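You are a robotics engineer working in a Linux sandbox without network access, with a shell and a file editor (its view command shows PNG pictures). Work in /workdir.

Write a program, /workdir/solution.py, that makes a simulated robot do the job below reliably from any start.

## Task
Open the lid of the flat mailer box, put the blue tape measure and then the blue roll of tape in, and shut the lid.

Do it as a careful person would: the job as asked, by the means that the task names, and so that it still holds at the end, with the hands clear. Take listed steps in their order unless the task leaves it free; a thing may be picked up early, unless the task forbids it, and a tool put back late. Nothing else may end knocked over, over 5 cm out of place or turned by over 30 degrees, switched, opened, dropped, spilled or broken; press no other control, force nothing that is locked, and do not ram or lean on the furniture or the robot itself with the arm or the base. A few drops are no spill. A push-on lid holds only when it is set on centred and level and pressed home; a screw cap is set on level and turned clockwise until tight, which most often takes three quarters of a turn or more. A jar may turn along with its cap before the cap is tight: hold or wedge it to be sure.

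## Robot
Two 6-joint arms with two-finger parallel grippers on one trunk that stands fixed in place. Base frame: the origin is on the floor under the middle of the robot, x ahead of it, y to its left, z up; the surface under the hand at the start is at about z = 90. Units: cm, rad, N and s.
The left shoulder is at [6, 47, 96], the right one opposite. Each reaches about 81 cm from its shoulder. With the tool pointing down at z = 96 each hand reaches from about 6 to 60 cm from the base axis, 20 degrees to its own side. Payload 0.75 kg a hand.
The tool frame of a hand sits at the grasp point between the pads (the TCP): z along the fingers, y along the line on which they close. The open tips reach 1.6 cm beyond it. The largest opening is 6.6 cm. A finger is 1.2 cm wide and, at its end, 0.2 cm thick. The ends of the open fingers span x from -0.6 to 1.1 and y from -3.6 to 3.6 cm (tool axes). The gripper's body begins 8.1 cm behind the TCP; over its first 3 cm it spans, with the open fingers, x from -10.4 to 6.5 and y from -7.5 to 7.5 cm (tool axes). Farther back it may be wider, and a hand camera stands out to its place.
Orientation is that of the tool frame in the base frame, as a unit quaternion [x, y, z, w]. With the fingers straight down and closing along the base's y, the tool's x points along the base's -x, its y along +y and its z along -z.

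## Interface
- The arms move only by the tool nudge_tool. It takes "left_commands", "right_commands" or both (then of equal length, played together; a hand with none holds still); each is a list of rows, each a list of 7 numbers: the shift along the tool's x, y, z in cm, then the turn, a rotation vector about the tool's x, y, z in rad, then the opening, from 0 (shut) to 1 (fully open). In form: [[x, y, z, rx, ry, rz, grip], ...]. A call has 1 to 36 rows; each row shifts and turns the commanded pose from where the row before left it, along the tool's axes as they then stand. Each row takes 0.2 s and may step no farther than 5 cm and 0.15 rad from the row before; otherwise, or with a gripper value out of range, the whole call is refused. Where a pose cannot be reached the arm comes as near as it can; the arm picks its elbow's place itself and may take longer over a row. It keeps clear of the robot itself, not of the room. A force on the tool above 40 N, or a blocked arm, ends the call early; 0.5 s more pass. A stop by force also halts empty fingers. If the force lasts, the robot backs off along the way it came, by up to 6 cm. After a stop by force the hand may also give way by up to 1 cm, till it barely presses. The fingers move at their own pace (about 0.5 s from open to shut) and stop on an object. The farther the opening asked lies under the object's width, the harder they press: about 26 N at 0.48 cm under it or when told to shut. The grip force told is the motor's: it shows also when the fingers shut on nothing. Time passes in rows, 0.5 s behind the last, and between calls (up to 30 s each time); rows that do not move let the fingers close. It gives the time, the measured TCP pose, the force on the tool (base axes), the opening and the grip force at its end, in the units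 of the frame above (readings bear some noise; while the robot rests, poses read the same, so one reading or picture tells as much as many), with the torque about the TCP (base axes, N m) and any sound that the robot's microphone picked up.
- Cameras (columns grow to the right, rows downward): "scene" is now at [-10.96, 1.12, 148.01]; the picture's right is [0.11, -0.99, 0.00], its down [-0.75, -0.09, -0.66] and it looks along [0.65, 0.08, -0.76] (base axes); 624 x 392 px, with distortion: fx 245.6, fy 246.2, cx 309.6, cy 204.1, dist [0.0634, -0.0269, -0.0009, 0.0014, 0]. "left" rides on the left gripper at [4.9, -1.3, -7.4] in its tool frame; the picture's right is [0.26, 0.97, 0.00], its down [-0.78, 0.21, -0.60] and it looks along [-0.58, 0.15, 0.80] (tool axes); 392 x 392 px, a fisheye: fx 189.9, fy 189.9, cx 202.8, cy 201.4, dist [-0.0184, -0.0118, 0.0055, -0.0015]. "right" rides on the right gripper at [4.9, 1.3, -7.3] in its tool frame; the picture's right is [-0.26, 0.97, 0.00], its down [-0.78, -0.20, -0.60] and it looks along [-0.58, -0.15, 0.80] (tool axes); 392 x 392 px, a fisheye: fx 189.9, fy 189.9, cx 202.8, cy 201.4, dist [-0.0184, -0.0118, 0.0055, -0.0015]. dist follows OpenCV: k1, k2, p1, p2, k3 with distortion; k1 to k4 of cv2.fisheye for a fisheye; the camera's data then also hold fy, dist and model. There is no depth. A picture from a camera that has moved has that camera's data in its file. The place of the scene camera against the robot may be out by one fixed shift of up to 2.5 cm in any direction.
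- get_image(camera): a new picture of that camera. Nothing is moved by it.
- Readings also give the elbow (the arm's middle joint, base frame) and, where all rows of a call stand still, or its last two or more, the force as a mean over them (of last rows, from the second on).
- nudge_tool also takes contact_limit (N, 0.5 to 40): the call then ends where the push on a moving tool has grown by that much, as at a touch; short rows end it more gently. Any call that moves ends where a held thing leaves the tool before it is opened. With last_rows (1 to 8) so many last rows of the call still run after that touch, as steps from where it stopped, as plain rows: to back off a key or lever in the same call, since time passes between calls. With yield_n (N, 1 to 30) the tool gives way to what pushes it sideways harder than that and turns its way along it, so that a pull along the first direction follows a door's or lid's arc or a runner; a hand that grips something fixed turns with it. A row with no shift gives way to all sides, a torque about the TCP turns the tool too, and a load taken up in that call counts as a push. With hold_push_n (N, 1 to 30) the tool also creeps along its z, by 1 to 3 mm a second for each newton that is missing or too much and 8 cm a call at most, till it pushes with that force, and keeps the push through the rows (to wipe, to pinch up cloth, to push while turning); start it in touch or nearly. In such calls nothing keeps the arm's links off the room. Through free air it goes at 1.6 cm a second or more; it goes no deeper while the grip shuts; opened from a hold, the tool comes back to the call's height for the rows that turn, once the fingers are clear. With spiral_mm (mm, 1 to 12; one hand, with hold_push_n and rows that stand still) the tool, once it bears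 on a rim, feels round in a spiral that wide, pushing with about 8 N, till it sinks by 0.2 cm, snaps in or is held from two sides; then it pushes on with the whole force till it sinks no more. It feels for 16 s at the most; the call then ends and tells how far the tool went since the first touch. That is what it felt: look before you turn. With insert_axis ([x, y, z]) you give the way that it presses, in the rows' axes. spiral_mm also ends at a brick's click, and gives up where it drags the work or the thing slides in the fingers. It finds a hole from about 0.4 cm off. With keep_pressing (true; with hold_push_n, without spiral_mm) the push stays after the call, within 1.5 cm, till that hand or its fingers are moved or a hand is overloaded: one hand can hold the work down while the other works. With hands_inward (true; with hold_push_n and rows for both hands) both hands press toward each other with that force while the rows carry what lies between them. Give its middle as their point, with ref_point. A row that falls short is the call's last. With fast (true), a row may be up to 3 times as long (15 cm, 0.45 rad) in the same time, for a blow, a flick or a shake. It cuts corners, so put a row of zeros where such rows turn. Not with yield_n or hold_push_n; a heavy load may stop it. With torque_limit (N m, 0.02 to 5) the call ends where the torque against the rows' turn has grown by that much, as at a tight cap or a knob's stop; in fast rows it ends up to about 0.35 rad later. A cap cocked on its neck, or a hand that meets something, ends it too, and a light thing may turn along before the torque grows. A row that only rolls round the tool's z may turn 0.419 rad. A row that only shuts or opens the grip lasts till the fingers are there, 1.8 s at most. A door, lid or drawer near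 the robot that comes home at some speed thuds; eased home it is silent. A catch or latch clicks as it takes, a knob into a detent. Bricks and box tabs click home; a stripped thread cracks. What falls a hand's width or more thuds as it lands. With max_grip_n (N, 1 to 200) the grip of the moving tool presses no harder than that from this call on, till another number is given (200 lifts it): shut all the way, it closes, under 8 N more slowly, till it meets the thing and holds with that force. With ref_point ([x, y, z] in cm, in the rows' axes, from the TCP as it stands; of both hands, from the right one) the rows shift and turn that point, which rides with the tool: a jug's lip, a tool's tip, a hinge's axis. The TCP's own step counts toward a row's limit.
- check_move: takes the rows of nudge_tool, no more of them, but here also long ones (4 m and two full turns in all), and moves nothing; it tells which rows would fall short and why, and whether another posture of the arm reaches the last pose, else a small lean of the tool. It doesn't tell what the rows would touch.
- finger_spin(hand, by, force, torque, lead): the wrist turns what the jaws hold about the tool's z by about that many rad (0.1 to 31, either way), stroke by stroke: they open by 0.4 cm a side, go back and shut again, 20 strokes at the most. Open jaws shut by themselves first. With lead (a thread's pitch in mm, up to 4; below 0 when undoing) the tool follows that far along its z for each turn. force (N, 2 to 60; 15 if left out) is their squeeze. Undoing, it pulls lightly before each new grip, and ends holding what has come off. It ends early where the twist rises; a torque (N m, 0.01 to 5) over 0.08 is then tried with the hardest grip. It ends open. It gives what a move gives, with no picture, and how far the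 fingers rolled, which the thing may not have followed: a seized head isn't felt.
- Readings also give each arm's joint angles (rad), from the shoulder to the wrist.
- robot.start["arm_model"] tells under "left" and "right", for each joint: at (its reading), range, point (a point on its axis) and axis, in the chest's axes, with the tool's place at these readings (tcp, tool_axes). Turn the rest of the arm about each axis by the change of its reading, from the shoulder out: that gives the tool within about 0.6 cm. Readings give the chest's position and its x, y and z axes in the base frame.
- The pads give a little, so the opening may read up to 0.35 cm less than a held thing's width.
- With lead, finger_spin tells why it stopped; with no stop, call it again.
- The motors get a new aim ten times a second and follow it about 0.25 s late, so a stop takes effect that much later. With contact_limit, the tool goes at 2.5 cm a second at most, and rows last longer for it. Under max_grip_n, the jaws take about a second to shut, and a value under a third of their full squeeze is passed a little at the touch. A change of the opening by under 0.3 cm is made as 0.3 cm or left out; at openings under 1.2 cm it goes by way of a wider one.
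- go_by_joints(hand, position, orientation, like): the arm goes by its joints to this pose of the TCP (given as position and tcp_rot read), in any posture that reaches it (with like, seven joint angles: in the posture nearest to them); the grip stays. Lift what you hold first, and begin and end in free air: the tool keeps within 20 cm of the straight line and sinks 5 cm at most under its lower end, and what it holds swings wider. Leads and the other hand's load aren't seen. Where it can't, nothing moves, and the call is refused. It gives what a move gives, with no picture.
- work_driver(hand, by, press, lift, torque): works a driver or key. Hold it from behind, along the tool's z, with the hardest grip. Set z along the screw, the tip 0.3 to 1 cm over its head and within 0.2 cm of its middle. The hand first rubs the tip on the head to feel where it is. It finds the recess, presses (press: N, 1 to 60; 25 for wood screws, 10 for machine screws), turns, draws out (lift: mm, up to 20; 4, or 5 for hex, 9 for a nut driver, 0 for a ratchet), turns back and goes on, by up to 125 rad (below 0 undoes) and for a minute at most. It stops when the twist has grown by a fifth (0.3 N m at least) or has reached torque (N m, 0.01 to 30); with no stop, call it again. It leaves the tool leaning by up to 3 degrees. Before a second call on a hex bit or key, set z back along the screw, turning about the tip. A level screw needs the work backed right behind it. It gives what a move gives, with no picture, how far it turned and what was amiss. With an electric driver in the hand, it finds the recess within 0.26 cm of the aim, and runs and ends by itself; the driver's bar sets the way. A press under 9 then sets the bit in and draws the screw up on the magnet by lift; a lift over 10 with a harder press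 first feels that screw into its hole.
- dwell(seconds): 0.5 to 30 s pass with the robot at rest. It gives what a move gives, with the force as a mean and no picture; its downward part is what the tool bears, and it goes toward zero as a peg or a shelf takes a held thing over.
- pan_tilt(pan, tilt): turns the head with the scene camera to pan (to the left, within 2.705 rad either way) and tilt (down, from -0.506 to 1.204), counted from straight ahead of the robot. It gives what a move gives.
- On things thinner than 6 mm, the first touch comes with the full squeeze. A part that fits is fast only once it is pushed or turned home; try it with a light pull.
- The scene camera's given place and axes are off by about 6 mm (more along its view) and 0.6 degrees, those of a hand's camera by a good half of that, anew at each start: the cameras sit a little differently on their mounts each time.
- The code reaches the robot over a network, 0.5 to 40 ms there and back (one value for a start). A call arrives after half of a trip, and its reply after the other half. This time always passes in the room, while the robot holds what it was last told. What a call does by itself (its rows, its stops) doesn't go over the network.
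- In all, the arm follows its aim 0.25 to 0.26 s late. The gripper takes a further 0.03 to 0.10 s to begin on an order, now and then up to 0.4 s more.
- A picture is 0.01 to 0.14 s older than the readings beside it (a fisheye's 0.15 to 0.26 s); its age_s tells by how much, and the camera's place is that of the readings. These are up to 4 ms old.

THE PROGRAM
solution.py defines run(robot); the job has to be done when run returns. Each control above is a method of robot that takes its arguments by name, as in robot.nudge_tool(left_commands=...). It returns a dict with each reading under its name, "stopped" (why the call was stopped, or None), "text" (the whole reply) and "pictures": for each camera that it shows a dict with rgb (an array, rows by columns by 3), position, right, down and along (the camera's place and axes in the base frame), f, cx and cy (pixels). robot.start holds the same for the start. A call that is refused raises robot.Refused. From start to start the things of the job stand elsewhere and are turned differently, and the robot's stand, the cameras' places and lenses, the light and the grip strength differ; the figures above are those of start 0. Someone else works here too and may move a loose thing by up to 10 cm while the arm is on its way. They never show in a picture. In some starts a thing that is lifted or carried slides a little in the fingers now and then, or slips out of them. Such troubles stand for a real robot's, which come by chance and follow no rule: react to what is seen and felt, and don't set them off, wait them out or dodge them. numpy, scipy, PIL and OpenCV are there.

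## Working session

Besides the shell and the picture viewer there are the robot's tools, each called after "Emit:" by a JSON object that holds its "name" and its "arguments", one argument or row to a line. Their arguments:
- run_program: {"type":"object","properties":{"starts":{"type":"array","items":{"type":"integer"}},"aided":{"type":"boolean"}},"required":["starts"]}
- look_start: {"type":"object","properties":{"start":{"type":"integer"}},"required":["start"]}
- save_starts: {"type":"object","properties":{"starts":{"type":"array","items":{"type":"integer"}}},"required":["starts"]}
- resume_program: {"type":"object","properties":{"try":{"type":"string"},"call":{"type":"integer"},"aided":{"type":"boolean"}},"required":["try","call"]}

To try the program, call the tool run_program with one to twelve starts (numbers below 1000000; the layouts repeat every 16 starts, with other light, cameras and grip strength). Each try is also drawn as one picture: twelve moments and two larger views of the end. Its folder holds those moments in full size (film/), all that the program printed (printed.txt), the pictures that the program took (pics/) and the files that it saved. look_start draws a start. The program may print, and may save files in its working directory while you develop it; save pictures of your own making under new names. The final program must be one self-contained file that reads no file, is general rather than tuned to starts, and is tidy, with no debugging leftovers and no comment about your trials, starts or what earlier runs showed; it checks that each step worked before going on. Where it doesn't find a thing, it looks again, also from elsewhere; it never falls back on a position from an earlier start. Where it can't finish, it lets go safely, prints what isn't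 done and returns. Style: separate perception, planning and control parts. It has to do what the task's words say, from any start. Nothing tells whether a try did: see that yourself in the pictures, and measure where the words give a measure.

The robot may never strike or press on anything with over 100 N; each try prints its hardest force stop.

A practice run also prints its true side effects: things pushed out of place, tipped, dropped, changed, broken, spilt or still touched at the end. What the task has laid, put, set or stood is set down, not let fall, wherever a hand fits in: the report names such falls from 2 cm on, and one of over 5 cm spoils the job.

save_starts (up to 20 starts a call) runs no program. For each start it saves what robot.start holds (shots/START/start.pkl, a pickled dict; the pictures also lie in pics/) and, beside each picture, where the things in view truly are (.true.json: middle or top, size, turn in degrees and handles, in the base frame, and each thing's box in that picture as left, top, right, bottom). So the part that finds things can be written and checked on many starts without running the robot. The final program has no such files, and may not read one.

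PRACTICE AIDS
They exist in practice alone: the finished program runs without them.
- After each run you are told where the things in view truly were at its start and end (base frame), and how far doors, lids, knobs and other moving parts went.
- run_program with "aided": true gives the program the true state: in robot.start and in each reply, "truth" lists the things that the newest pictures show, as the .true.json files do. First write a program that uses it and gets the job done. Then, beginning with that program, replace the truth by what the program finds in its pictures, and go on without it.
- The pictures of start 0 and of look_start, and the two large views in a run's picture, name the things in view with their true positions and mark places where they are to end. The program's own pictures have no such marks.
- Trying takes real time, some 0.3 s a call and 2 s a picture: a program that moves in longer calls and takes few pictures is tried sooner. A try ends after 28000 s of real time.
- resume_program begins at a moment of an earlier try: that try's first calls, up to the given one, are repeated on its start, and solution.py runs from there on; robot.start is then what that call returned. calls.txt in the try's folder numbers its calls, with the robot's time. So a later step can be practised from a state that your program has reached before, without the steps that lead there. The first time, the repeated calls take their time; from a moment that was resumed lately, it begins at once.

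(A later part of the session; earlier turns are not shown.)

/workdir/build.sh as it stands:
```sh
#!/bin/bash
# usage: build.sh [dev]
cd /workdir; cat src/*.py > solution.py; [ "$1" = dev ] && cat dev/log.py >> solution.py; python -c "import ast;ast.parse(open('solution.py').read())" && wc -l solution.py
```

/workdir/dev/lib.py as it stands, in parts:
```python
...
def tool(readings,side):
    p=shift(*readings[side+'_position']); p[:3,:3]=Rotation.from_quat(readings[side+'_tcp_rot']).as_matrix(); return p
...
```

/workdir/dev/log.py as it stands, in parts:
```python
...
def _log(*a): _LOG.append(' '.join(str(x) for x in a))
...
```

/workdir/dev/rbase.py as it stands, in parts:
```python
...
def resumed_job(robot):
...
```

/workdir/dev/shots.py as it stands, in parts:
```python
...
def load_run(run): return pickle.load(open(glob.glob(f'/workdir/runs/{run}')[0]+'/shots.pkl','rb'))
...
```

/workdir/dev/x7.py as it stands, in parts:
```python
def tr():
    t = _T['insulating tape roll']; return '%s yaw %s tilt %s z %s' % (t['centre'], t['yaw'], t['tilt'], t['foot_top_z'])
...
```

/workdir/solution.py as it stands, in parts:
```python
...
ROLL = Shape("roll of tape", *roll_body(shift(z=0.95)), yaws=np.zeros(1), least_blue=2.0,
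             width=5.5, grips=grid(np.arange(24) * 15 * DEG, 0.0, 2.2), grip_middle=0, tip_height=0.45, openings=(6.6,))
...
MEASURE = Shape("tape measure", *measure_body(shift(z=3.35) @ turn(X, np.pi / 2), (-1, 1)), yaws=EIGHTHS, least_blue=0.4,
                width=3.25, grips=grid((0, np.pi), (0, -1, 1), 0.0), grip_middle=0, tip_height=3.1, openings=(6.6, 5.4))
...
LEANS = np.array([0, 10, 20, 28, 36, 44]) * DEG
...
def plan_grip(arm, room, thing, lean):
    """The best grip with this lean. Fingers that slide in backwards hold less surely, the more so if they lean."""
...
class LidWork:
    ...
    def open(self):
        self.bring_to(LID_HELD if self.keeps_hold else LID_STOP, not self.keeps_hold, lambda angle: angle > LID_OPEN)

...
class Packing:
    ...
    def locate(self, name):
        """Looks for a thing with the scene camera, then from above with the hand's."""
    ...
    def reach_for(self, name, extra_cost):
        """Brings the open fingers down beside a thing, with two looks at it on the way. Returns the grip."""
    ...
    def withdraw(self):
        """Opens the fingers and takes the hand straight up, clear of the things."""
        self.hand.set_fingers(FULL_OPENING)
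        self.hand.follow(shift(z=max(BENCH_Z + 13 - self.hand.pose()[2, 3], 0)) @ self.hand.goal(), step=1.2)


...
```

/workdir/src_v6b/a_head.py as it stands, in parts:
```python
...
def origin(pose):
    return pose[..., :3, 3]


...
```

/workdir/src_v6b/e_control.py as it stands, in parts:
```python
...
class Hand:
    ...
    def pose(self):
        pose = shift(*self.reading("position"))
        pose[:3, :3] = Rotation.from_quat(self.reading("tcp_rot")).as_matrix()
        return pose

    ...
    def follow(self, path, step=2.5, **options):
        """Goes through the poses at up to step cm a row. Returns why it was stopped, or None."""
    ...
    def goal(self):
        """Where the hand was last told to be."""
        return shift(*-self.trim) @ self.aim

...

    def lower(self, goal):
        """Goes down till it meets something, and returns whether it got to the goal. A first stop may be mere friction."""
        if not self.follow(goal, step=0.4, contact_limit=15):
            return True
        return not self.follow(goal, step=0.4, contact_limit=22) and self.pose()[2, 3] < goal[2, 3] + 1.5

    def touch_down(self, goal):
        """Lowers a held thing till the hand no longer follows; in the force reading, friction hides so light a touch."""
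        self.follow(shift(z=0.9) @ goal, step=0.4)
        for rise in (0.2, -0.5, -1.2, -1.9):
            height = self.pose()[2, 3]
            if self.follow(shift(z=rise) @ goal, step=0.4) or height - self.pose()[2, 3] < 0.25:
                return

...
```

Emit:
{"name": "resume_program", "arguments": {
  "try": "053_start334",
  "call": 81,
  "aided": true
}}

```text
start 334: the program ran to its end; ended at 686 s after 248 calls; force stops 0; side effects: none; picture: runs/056_start334/film.png
truly, at the start (base frame, cm): white-lined mailer box lid middle [40.4, -26.0, 99.0], turned to -0.0 degrees (shut 0.0, open 150.0); tape measure middle [28.7, 27.4, 93.3], turned 39.0 degrees; white-lined mailer box middle [40.4, -26.0, 94.4], turned 87.0 degrees; insulating tape roll middle [38.9, 6.2, 90.9], turned -142.0 degrees; cable reel fourth socket flap middle [56.8, 49.4, 106.4], turned to 0.0 degrees (shut 0.0, open 95.0); cable reel first socket flap middle [60.4, 45.3, 109.6], turned to 0.0 degrees (shut 0.0, open 95.0); cable reel third socket flap middle [58.8, 47.0, 100.9], turned to -0.0 degrees (shut 0.0, open 95.0); order box long front flap middle [60.4, -35.0, 104.6], turned to 108.0 degrees (shut 0.0, open 190.0); cable reel second socket flap middle [62.5, 43.0, 104.1], turned to -0.0 degrees (shut 0.0, open 95.0); cable reel drum middle [65.4, 51.3, 105.2], turned to 0.0 degrees (shut 0.0, open 360.0); staple gun lever middle [54.8, 20.6, 103.2], turned to -0.0 degrees (shut 0.0, open 22.0); cable reel middle [65.8, 51.7, 105.8], turned -48.0 degrees; order box short right flap middle [70.0, -47.7, 104.2], turned to 102.0 degrees (shut 0.0, open 190.0); staple gun middle [54.5, 18.6, 96.1], turned -99.0 degrees; tape gun middle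 [63.8, -63.6, 93.3], turned -112.0 degrees; tape gun tape roll middle [49.8, -78.8, 92.8], turned to 0.1 degrees (shut 0.0, open 360.0)
truly, at the end (base frame, cm): white-lined mailer box lid middle [40.1, -26.0, 99.0], turned to -0.0 degrees (shut 0.0, open 150.0); tape measure middle [35.6, -14.7, 93.7], turned -77.0 degrees; white-lined mailer box middle [40.1, -26.0, 94.4], turned 87.0 degrees; insulating tape roll middle [42.4, -11.0, 92.9], turned -71.0 degrees; cable reel fourth socket flap middle [56.8, 49.4, 106.4], turned to 0.0 degrees (shut 0.0, open 95.0); tape gun middle [42.6, -84.9, 93.3], turned -86.0 degrees; cable reel first socket flap middle [60.4, 45.3, 109.6], turned to 0.0 degrees (shut 0.0, open 95.0); cable reel third socket flap middle [58.8, 47.0, 100.9], turned to -0.0 degrees (shut 0.0, open 95.0); tape gun pressure roller middle [47.0, -90.3, 93.6], turned to -0.0 degrees (shut 0.0, open 360.0); cable reel second socket flap middle [62.5, 43.0, 104.1], turned to -0.0 degrees (shut 0.0, open 95.0); tape gun tape roll middle [49.8, -78.8, 92.8], turned to 0.1 degrees (shut 0.0, open 360.0); cable reel drum middle [65.4, 51.3, 105.2], turned to 0.0 degrees (shut 0.0, open 360.0); sachet middle [42.8, -109.5, 90.8]; staple gun lever middle [54.8, 20.6, 103.2], turned to -0.0 degrees (shut 0.0, open 22.0); cable reel middle [65.8, 51.7, 105.8], turned -48.0 degrees; staple gun middle [54.5, 18.6, 96.1], turned -99.0 degrees
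truly, parts that move: white-lined mailer box lid turns from 0 (shut) to 150 (open) degrees: -0 at the start, -0 to 150 on the way, -0 at the end; cable reel fourth socket flap turns from 0 (shut) to 95 (open) degrees: 0 at the start, 0 to 0 on the way, 0 at the end; cable reel first socket flap turns from 0 (shut) to 95 (open) degrees: 0 at the start, 0 to 0 on the way, 0 at the end; cable reel third socket flap turns from 0 (shut) to 95 (open) degrees: -0 at the start, -0 to -0 on the way, -0 at the end; order box long front flap turns from 0 (shut) to 190 (open) degrees: 108 at the start, 108 to 108 on the way, 108 at the end; cable reel second socket flap turns from 0 (shut) to 95 (open) degrees: -0 at the start, -0 to -0 on the way, -0 at the end; cable reel drum turns from 0 (shut) to 360 (open) degrees: 0 at the start, 0 to 0 on the way, 0 at the end; staple gun lever turns from 0 (shut) to 22 (open) degrees: -0 at the start, -0 to -0 on the way, -0 at the end
```

```bash
cd /workdir; d=$(ls -d runs/*_start334 | tail -1); echo $d; grep -E 'TRIAL|PACKED|END|STOP' $d/log.txt; ./build.sh; git diff --no-index --stat dev/plain_052.py solution.py 2>/dev/null; diff dev/plain_052.py solution.py; awk 'length>130' solution.py | wc -l
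```

```text
runs/056_start334
  #16 STOP stopped in row 4 (left hand): the force on the tool changed by as much as was asked; the commanded pose now lies on the row's line, as far along as the tool got 15
  #17 STOP stopped in row 4 (left hand): the force on the tool changed by as much as was asked; the commanded pose now lies on the row's line, as far along as the tool got 22
TRIAL FAILED the fingers met something on their way down [44.0, 0.9, 92.5] yaw 179.0 tilt 90 z [88.7, 96.3]
  #34 STOP stopped in row 3 (left hand): the force on the tool changed by as much as was asked; the commanded pose now lies on the row's line, as far along as the tool got 15
  #35 STOP stopped in row 5 (left hand): the force on the tool changed by as much as was asked; the commanded pose now lies on the row's line, as far along as the tool got 22
TRIAL FAILED the fingers met something on their way down [44.0, 0.9, 92.5] yaw 179.0 tilt 90 z [88.7, 96.3]
  #54 STOP stopped in row 3 (left hand): the force on the tool changed by as much as was asked; the commanded pose now lies on the row's line, as far along as the tool got 15
TRIAL FAILED the fingers met something on their way down [44.0, 0.9, 92.5] yaw 179.0 tilt 90 z [88.7, 96.3]
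TRIAL OK 1.72 1.72 lean 28 open 6.6 high 0.4 [44.0, 0.9, 92.5] yaw 179.0 tilt 90 z [88.7, 96.3] -> aim [33.8 12.5 90. ] [34.6, 13.1, 92.5] yaw -137.0 tilt 90 z [88.7, 96.3]
TRIAL OK 1.67 1.67 lean 10 open 6.6 high -0.2 [34.6, 13.1, 92.5] yaw -137.0 tilt 90 z [88.7, 96.3] -> aim [37.5 28.1 90. ] [38.1, 28.2, 92.5] yaw -149.0 tilt 90 z [88.7, 96.3]
TRIAL OK 1.68 1.68 lean 20 open 6.6 high -0.3 [38.1, 28.2, 92.5] yaw -149.0 tilt 90 z [88.7, 96.3] -> aim [39.2 37.4 90. ] [39.1, 36.8, 92.5] yaw -112.0 tilt 90 z [88.7, 96.3]
TRIAL OK 1.67 1.67 lean 28 open 6.6 high -0.3 [39.1, 36.8, 92.5] yaw -112.0 tilt 90 z [88.7, 96.3] -> aim [32.4 37.1 90. ] [32.5, 36.5, 92.5] yaw -87.0 tilt 90 z [88.7, 96.3]
TRIAL OK 1.63 1.63 lean 0 open 6.6 high -0.2 [32.5, 36.5, 92.5] yaw -87.0 tilt 90 z [88.7, 96.3] -> aim [37.6 37.5 90. ] [37.7, 37.9, 92.5] yaw -73.0 tilt 90 z [88.7, 96.3]
PACKED [42.4, -11.0, 92.9] yaw -71.0 tilt 90 z [89.1, 96.7]
END [42.4, -11.0, 92.9] yaw -71.0 tilt 90 z [89.1, 96.7]
1626 solution.py
253a254,255
> ROLL_ON_EDGE = Shape("roll of tape", *roll_body(shift(z=2.6) @ turn(X, np.pi / 2)), yaws=EIGHTHS, least_blue=2.0,
>                      width=1.9, grips=grid((0, np.pi), 0.0, 0.0), grip_middle=0, tip_height=2.4, openings=(6.6, 4.6))
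647c649
<         shapes = [shape for shape in (MEASURE, MEASURE_LYING[0], ROLL) if shape.name in names and shape.name not in found]
---
>         shapes = [shape for shape in (MEASURE, MEASURE_LYING[0], ROLL, ROLL_ON_EDGE) if shape.name in set(names) - set(found)]
0
```

```bash
cd /workdir; head -42 runs/056_start334/log.txt | cut -c1-200; cd dev; python - <<'E'
from shots import *
d=load_run('056_start334')
ims=[]
for i,s in enumerate(d['shots'][:20]):
    r=s['readings']; P=tool(r,'left')
    if s['cam']=='left':
        print(i,s['n'],origin(P),'point',P[:3,2],'q',r['left_joint angles'],'F',r['left_force'])
        ims.append(cv2.resize(s['pic']['rgb'][:,:,::-1],None,fx=1,fy=1))
cv2.imwrite('m0.png',np.vstack([np.hstack(ims[:4]),np.hstack(ims[4:8])]))
E
```

```text
#2 s1 survey tape [ 35.6 -14.6  90.  103.2] err [-0.   0.1 -0.4  0.2] rollE [43.5  1.1 90.  -0.8] err [-0.5  0.2  1.3  0.2]
#4 s2 box [ 39.5 -26.1  -2.8 150. ] err [-0.6 -0.1  0.2  0. ]
#5 s3 survey rollE [43.5  1.1 90.  -1.1] err [-0.5  0.2  1.3 -0.1]
#9 s4 close rollE [44.7  0.6 90.   3.2] err [ 0.7 -0.3  1.3  4.2] hand [ 41.5   1.3 103.1]
#13 s5 close rollE [44.5  0.5 90.2  3.2] err [ 0.5 -0.4  1.5  4.2] hand [44.5  0.5 98.6]
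  #16 STOP stopped in row 4 (left hand): the force on the tool changed by as much as was asked; the commanded pose now lies on the row's line, as far along as the tool got 15
  #17 STOP stopped in row 4 (left hand): the force on the tool changed by as much as was asked; the commanded pose now lies on the row's line, as far along as the tool got 22
#17 s5 lower False [-0.1 -0.   0.4] [-5.   7.3 -6.1]
TRIAL FAILED the fingers met something on their way down [44.0, 0.9, 92.5] yaw 179.0 tilt 90 z [88.7, 96.3]
#18 s5 fingers 6.6 6.6 at [44.2  0.4 95.4] lean 28
#22 s6 box [ 39.5 -26.1  -2.9 150. ] err [-0.6 -0.1  0.1  0. ]
#23 s7 survey rollE [43.7  1.1 90.  -0.5] err [-0.3  0.2  1.3  0.5]
#27 s8 close rollE [44.8  0.6 90.   3.3] err [ 0.8 -0.3  1.3  4.3] hand [ 42.    1.3 103.1]
#30 s9 close rollE [44.5  0.5 90.3  2.2] err [ 0.5 -0.4  1.6  3.2] hand [44.5  0.7 98.5]
  #34 STOP stopped in row 3 (left hand): the force on the tool changed by as much as was asked; the commanded pose now lies on the row's line, as far along as the tool got 15
  #35 STOP stopped in row 5 (left hand): the force on the tool changed by as much as was asked; the commanded pose now lies on the row's line, as far along as the tool got 22
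#35 s9 lower False [-0.  -0.1  0.9] [ 12.3 -19.5   3.2]
TRIAL FAILED the fingers met something on their way down [44.0, 0.9, 92.5] yaw 179.0 tilt 90 z [88.7, 96.3]
#36 s9 fingers 6.6 6.6 at [44.2  0.3 96.1] lean 28
#40 s10 box [ 39.5 -26.1  -2.9 150. ] err [-0.6 -0.1  0.1  0. ]
#41 s11 survey rollE [43.5  1.1 90.  -0.9] err [-0.5  0.2  1.3  0.1]
#45 s12 close rollE [44.7  0.5 90.   2. ] err [ 0.7 -0.4  1.3  3. ] hand [ 41.3   1.5 104.6]
#50 s13 close rollE [44.4  0.5 90.2  2.5] err [ 0.4 -0.4  1.5  3.5] hand [44.5  0.5 98.1]
  #54 STOP stopped in row 3 (left hand): the force on the tool changed by as much as was asked; the commanded pose now lies on the row's line, as far along as the tool got 15
#55 s13 lower False [-0.  -0.1  1.6] [ 1.1 -2.5  6. ]
TRIAL FAILED the fingers met something on their way down [44.0, 0.9, 92.5] yaw 179.0 tilt 90 z [88.7, 96.3]
#56 s13 fingers 6.6 6.6 at [44.1  0.4 96.7] lean 28
#60 s14 box [ 39.5 -26.1  -2.7 150. ] err [-0.6 -0.1  0.3  0. ]
#61 s15 survey rollE [43.6  1.1 90.  -0.5] err [-0.4  0.2  1.3  0.5]
#65 s16 close rollE [44.7  0.6 90.   3.4] err [ 0.7 -0.3  1.3  4.4] hand [ 41.5   1.2 104.3]
#71 s17 close rollE [44.5  0.6 90.2  2.7] err [ 0.5 -0.3  1.5  3.7] hand [44.4  0.7 97.8]
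#76 s17 lower True [-0.  -0.1 -0.2] [ 5.6 -8.2  2. ]
#78 s17 fingers 0 1.72 at [44.2  0.4 94.5] lean 28
#86 s17 touch_down [ 0.4 -0.   0.4] aim [-0.  -0.  -1.9] [ 2.9 -7.3 18.1]
#87 s17 fingers 3.9 3.91 at [33.8 12.3 94. ] lean 28
TRIAL OK 1.72 1.72 lean 28 open 6.6 high 0.4 [44.0, 0.9, 92.5] yaw 179.0 tilt 90 z [88.7, 96.3] -> aim [33.8 12.5 90. ] [34.6, 13.1, 92.5] yaw -137.0 tilt 90 z [88.7, 96.3]
#91 s19 box [ 39.5 -26.1  -3.  150. ] err [-0.6 -0.1  0.   0. ]
#92 s20 survey rollE [34.1 13.4 90.  44.3] err [-0.5  0.3  1.3  1.3]
#95 s21 close rollE [34.2 13.1 90.  45.4] err [-0.4 -0.   1.3  2.4] hand [ 34.6  13.9 104. ]
#99 s22 close rollE [34.2 12.9 90.  44.9] err [-0.4 -0.2  1.3  1.9] hand [34.2 13.1 98.6]
#101 s22 lower True [ 0.1 -0.1  0.2] [ 1.5 -1.   5.3]
#104 s22 fingers 0 1.67 at [34.1 12.8 94. ] lean 10
4 9 [ 41.48   1.32 103.13] point [ 0.48  0.01 -0.88] q [1.056, 0.656, 0.0, 0.764, -0.433, 1.477, 1.026] F [-11.7, 22.0, -8.6]
5 13 [44.48  0.54 98.6 ] point [ 0.48  0.04 -0.88] q [1.023, 0.803, 0.0, 0.649, -0.445, 1.464, 1.077] F [-15.3, 23.4, -6.3]
8 27 [ 42.01   1.32 103.1 ] point [ 0.47  0.   -0.88] q [1.044, 0.668, 0.0, 0.738, -0.421, 1.482, 1.026] F [-0.2, 2.3, 2.1]
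9 30 [44.45  0.74 98.55] point [ 0.47  0.04 -0.88] q [1.016, 0.789, 0.0, 0.672, -0.431, 1.454, 1.073] F [-13.9, 21.0, -4.4]
12 45 [ 41.33   1.48 104.56] point [ 0.48 -0.03 -0.88] q [1.051, 0.616, 0.0, 0.785, -0.419, 1.457, 1.031] F [-2.6, 5.4, 1.2]
13 50 [44.51  0.46 98.08] point [ 0.48 -0.01 -0.88] q [1.014, 0.747, 0.0, 0.768, -0.424, 1.36, 1.086] F [4.0, -7.4, 5.4]
16 65 [ 41.5    1.24 104.35] point [ 0.48 -0.01 -0.88] q [1.052, 0.653, 0.0, 0.728, -0.422, 1.496, 1.025] F [-11.9, 22.2, -8.6]
17 71 [44.41  0.67 97.8 ] point [ 0.47  0.03 -0.88] q [1.018, 0.777, 0.0, 0.719, -0.436, 1.415, 1.094] F [-8.8, 13.0, -5.5]
18 89 [ 33.52  12.31 101.94] point [ 0.32  0.36 -0.88] q [1.103, 0.391, 0.0, 1.246, -0.466, 1.688, 1.895] F [1.2, -1.4, -7.4]
```

View /workdir/dev/m0.png

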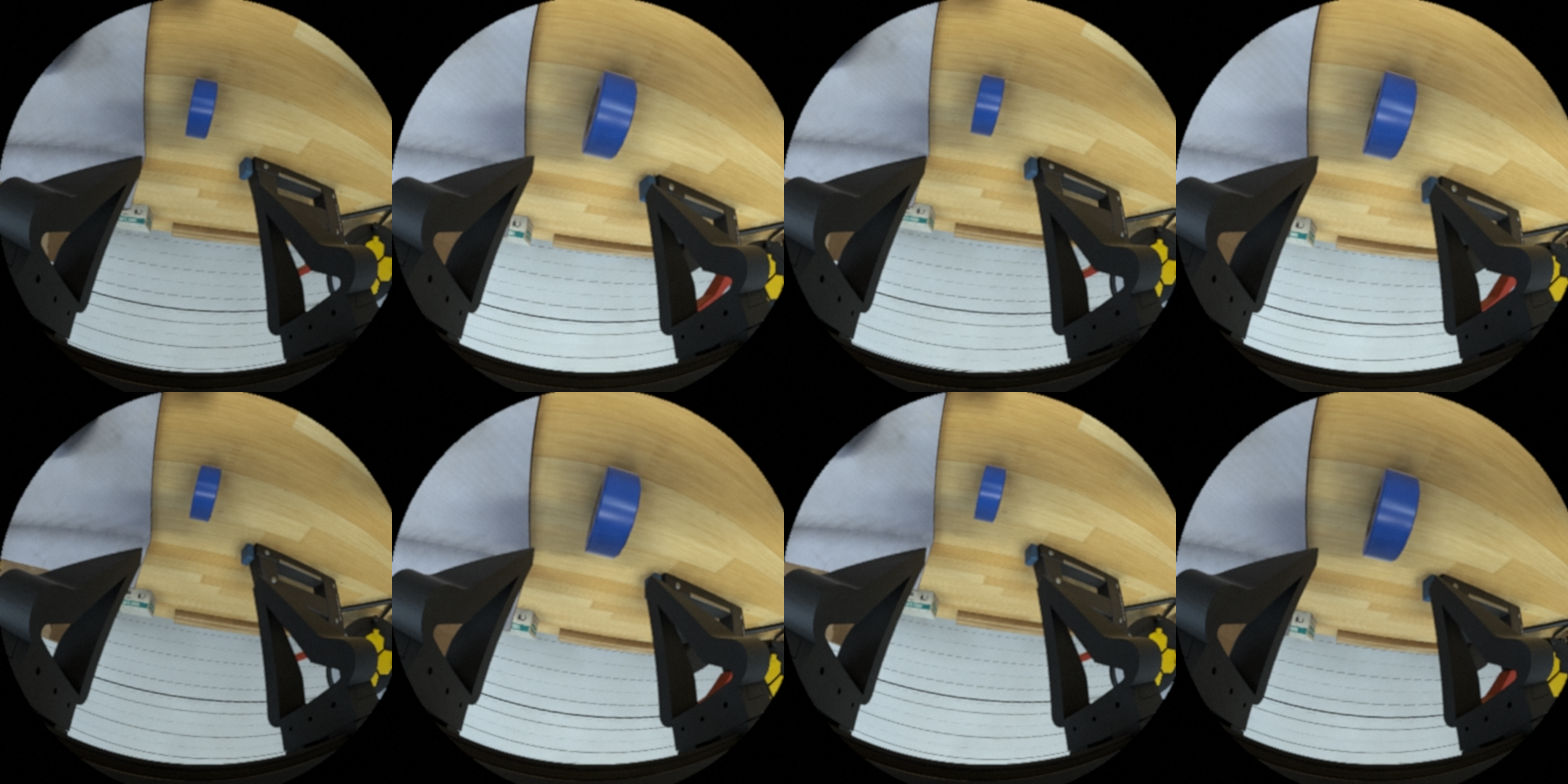

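```bash
cd /workdir; python - <<'E'
p='src/e_control.py'; s=open(p).read()
old=s[s.index('    def lower(self, goal):'):s.index('    def touch_down')]
new='''    def lower(self, goal):
        """Goes down till it meets something, and returns whether it got to the goal. A stop that it gets past was friction."""
        if not self.follow(goal, step=0.4, contact_limit=15):
            return True
        stopped_at = self.pose()[2, 3]
        while self.follow(goal, step=0.4, contact_limit=22):
            if self.pose()[2, 3] > stopped_at - 0.6:
                return False
            stopped_at = self.pose()[2, 3]
        return self.pose()[2, 3] < goal[2, 3] + 1.5

'''
open(p,'w').write(s.replace(old,new))
E
./build.sh dev; cat dev/rbase.py dev/x7.py >> solution.py; cat >> solution.py <<'E'
def _run(robot):
    job = resumed_job(robot); w, h, p = job.watch, job.left, job.packing; name = ROLL.name
    w.packed.add(MEASURE.name)
    for k in range(6):
        try:
            p.locate(name); p.reach_for(name, None); _log('TRIAL OK', tr())
        except Trouble as t: _log('TRIAL FAILED', str(t)[:90], tr())
        p.withdraw()
def plan_transfer(arm, room, box, thing, extra_cost): return plan_grip(arm, room, thing, LEANS[3])
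E
```

```text
1692 solution.py
```

Emit:
{"name": "resume_program", "arguments": {
  "try": "053_start334",
  "call": 81,
  "aided": true
}}

```text
start 334: the program ran to its end; ended at 450 s after 111 calls; force stops 0; side effects: drawer insulating was dropped, not set down; insulating tape roll was let fall 5 cm into its place; picture: runs/057_start334/film.png
truly, at the start (base frame, cm): white-lined mailer box lid middle [40.4, -26.0, 99.0], turned to -0.0 degrees (shut 0.0, open 150.0); tape measure middle [28.7, 27.4, 93.3], turned 39.0 degrees; white-lined mailer box middle [40.4, -26.0, 94.4], turned 87.0 degrees; insulating tape roll middle [38.9, 6.2, 90.9], turned -142.0 degrees; cable reel fourth socket flap middle [56.8, 49.4, 106.4], turned to 0.0 degrees (shut 0.0, open 95.0); cable reel first socket flap middle [60.4, 45.3, 109.6], turned to 0.0 degrees (shut 0.0, open 95.0); cable reel third socket flap middle [58.8, 47.0, 100.9], turned to -0.0 degrees (shut 0.0, open 95.0); order box long front flap middle [60.4, -35.0, 104.6], turned to 108.0 degrees (shut 0.0, open 190.0); cable reel second socket flap middle [62.5, 43.0, 104.1], turned to -0.0 degrees (shut 0.0, open 95.0); cable reel drum middle [65.4, 51.3, 105.2], turned to 0.0 degrees (shut 0.0, open 360.0); staple gun lever middle [54.8, 20.6, 103.2], turned to -0.0 degrees (shut 0.0, open 22.0); cable reel middle [65.8, 51.7, 105.8], turned -48.0 degrees; order box short right flap middle [70.0, -47.7, 104.2], turned to 102.0 degrees (shut 0.0, open 190.0); staple gun middle [54.5, 18.6, 96.1], turned -99.0 degrees; tape gun middle [63.8, -63.6, 93.3], turned -112.0 degrees; tape gun tape roll middle [49.8, -78.8, 92.8], turned to 0.1 degrees (shut 0.0, open 360.0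)
truly, at the end (base frame, cm): white-lined mailer box lid middle [13.1, -24.7, 106.2], turned to 150.0 degrees (shut 0.0, open 150.0); tape measure middle [35.6, -14.7, 93.7], turned -77.0 degrees; white-lined mailer box middle [40.1, -26.0, 94.4], turned 87.0 degrees; insulating tape roll middle [44.0, 0.9, 92.5], turned 179.0 degrees; staple gun magazine slider middle [52.9, 8.4, 91.6], slid to 0.0 (shut 0.0, open 9.0); white-lined mailer box end flap middle [29.7, -2.2, 94.6], turned to 43.0 degrees (shut 0.0, open 120.0); staple gun lever middle [54.8, 20.6, 103.2], turned to -0.0 degrees (shut 0.0, open 22.0); staple gun middle [54.5, 18.6, 96.1], turned -99.0 degrees; tape gun middle [42.6, -84.9, 93.3], turned -86.0 degrees; tape gun pressure roller middle [47.0, -90.3, 93.6], turned to -0.0 degrees (shut 0.0, open 360.0); order box short left flap middle [70.0, -22.3, 104.2], turned to 102.0 degrees (shut 0.0, open 190.0); tape gun tape roll middle [49.8, -78.8, 92.8], turned to 0.1 degrees (shut 0.0, open 360.0); sachet middle [42.8, -109.5, 90.8]; box of cable clips middle [78.0, -11.0, 92.5], turned -84.0 degrees; order box long front flap middle [60.4, -35.0, 104.6], turned to 108.0 degrees (shut 0.0, open 190.0)
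truly, parts that move: white-lined mailer box lid turns from 0 (shut) to 150 (open) degrees: -0 at the start, -0 to 150 on the way, 150 at the end; cable reel fourth socket flap turns from 0 (shut) to 95 (open) degrees: 0 at the start, 0 to 0 on the way, 0 at the end; cable reel first socket flap turns from 0 (shut) to 95 (open) degrees: 0 at the start, 0 to 0 on the way, 0 at the end; cable reel third socket flap turns from 0 (shut) to 95 (open) degrees: -0 at the start, -0 to -0 on the way, -0 at the end; order box long front flap turns from 0 (shut) to 190 (open) degrees: 108 at the start, 108 to 108 on the way, 108 at the end; cable reel second socket flap turns from 0 (shut) to 95 (open) degrees: -0 at the start, -0 to -0 on the way, -0 at the end; cable reel drum turns from 0 (shut) to 360 (open) degrees: 0 at the start, 0 to 0 on the way, 0 at the end; staple gun lever turns from 0 (shut) to 22 (open) degrees: -0 at the start, -0 to -0 on the way, -0 at the end
```

```bash
cd /workdir; d=$(ls -d runs/*_start334 | tail -1); echo $d; grep -E 'TRIAL|PACKED|END|STOP|lower' $d/log.txt | cut -c1-60,170-; ./build.sh; awk 'length>130' solution.py | wc -l
```

```text
runs/057_start334
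  #18 STOP stopped in row 3 (left hand): the force on the toot 15
  #19 STOP stopped in row 6 (left hand): the force on the toot 22
  #20 STOP stopped in row 2 (left hand): the force on the toot 22
  #21 STOP stopped in row 2 (left hand): the force on the toot 22
  #22 STOP stopped in row 2 (left hand): the force on the toot 22
  #23 STOP stopped in row 3 (left hand): the force on the toot 22
#23 s5 lower False [-0.2 -0.1 -1.4] [-11.1  16.7  -3.7]
TRIAL FAILED the fingers met something on their way down [44
#41 s9 lower True [-0.1 -0.1 -0.7] [  8.5 -15.2   3.2]
TRIAL OK [44.0, 0.9, 92.5] yaw 179.0 tilt 90 z [88.7, 96.3]
#56 s13 lower True [ 0.  -0.  -0.1] [ 5.7 -8.8  5. ]
TRIAL OK [44.0, 0.9, 92.5] yaw 179.0 tilt 90 z [88.7, 96.3]
  #74 STOP stopped in row 6 (left hand): the force on the toot 15
  #75 STOP stopped in row 7 (left hand): the force on the toot 22
  #76 STOP stopped in row 1 (left hand): the force on the toot 22
#76 s17 lower False [-0.1  0.  -0.5] [-8.5 15.2 -6.1]
TRIAL FAILED the fingers met something on their way down [44
#91 s21 lower True [-0.1 -0.  -0.2] [ 4.7 -5.7  5.4]
TRIAL OK [44.0, 0.9, 92.5] yaw 179.0 tilt 90 z [88.7, 96.3]
  #107 STOP stopped in row 4 (left hand): the force on the tgot 15
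#108 s25 lower True [-0.2 -0.2 -0.7] [ 10.  -18.6   3.2]
TRIAL OK [44.0, 0.9, 92.5] yaw 179.0 tilt 90 z [88.7, 96.3]
1631 solution.py
0
```

```bash
cd /workdir; python - <<'E'
p='src/e_control.py'; s=open(p).read()
old=s[s.index('    def lower(self, goal):'):s.index('    def touch_down')]
new='''    def lower(self, goal):
        """Goes down till it meets something, and returns whether it got to the goal. A stop may be mere friction."""
        if not self.follow(goal, step=0.4, contact_limit=15):
            return True
        stopped_again = self.follow(goal, step=0.4, contact_limit=22)
        return self.pose()[2, 3] < goal[2, 3] + (0.5 if stopped_again else 1.5)

'''
open(p,'w').write(s.replace(old,new))
E
./build.sh; awk 'length>130' solution.py | wc -l; diff dev/plain_052.py solution.py; cp solution.py dev/plain_058.py; md5sum solution.py
```

```text
1627 solution.py
0
253a254,255
> ROLL_ON_EDGE = Shape("roll of tape", *roll_body(shift(z=2.6) @ turn(X, np.pi / 2)), yaws=EIGHTHS, least_blue=2.0,
>                      width=1.9, grips=grid((0, np.pi), 0.0, 0.0), grip_middle=0, tip_height=2.4, openings=(6.6, 4.6))
647c649
<         shapes = [shape for shape in (MEASURE, MEASURE_LYING[0], ROLL) if shape.name in names and shape.name not in found]
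---
>         shapes = [shape for shape in (MEASURE, MEASURE_LYING[0], ROLL, ROLL_ON_EDGE) if shape.name in set(names) - set(found)]
1251c1253
<         """Goes down till it meets something, and returns whether it got to the goal. A first stop may be mere friction."""
---
>         """Goes down till it meets something, and returns whether it got to the goal. A stop may be mere friction."""
1254c1256,1257
<         return not self.follow(goal, step=0.4, contact_limit=22) and self.pose()[2, 3] < goal[2, 3] + 1.5
---
>         stopped_again = self.follow(goal, step=0.4, contact_limit=22)
>         return self.pose()[2, 3] < goal[2, 3] + (0.5 if stopped_again else 1.5)
1c44867c25b785b02953bb114c4fa434  solution.py
```

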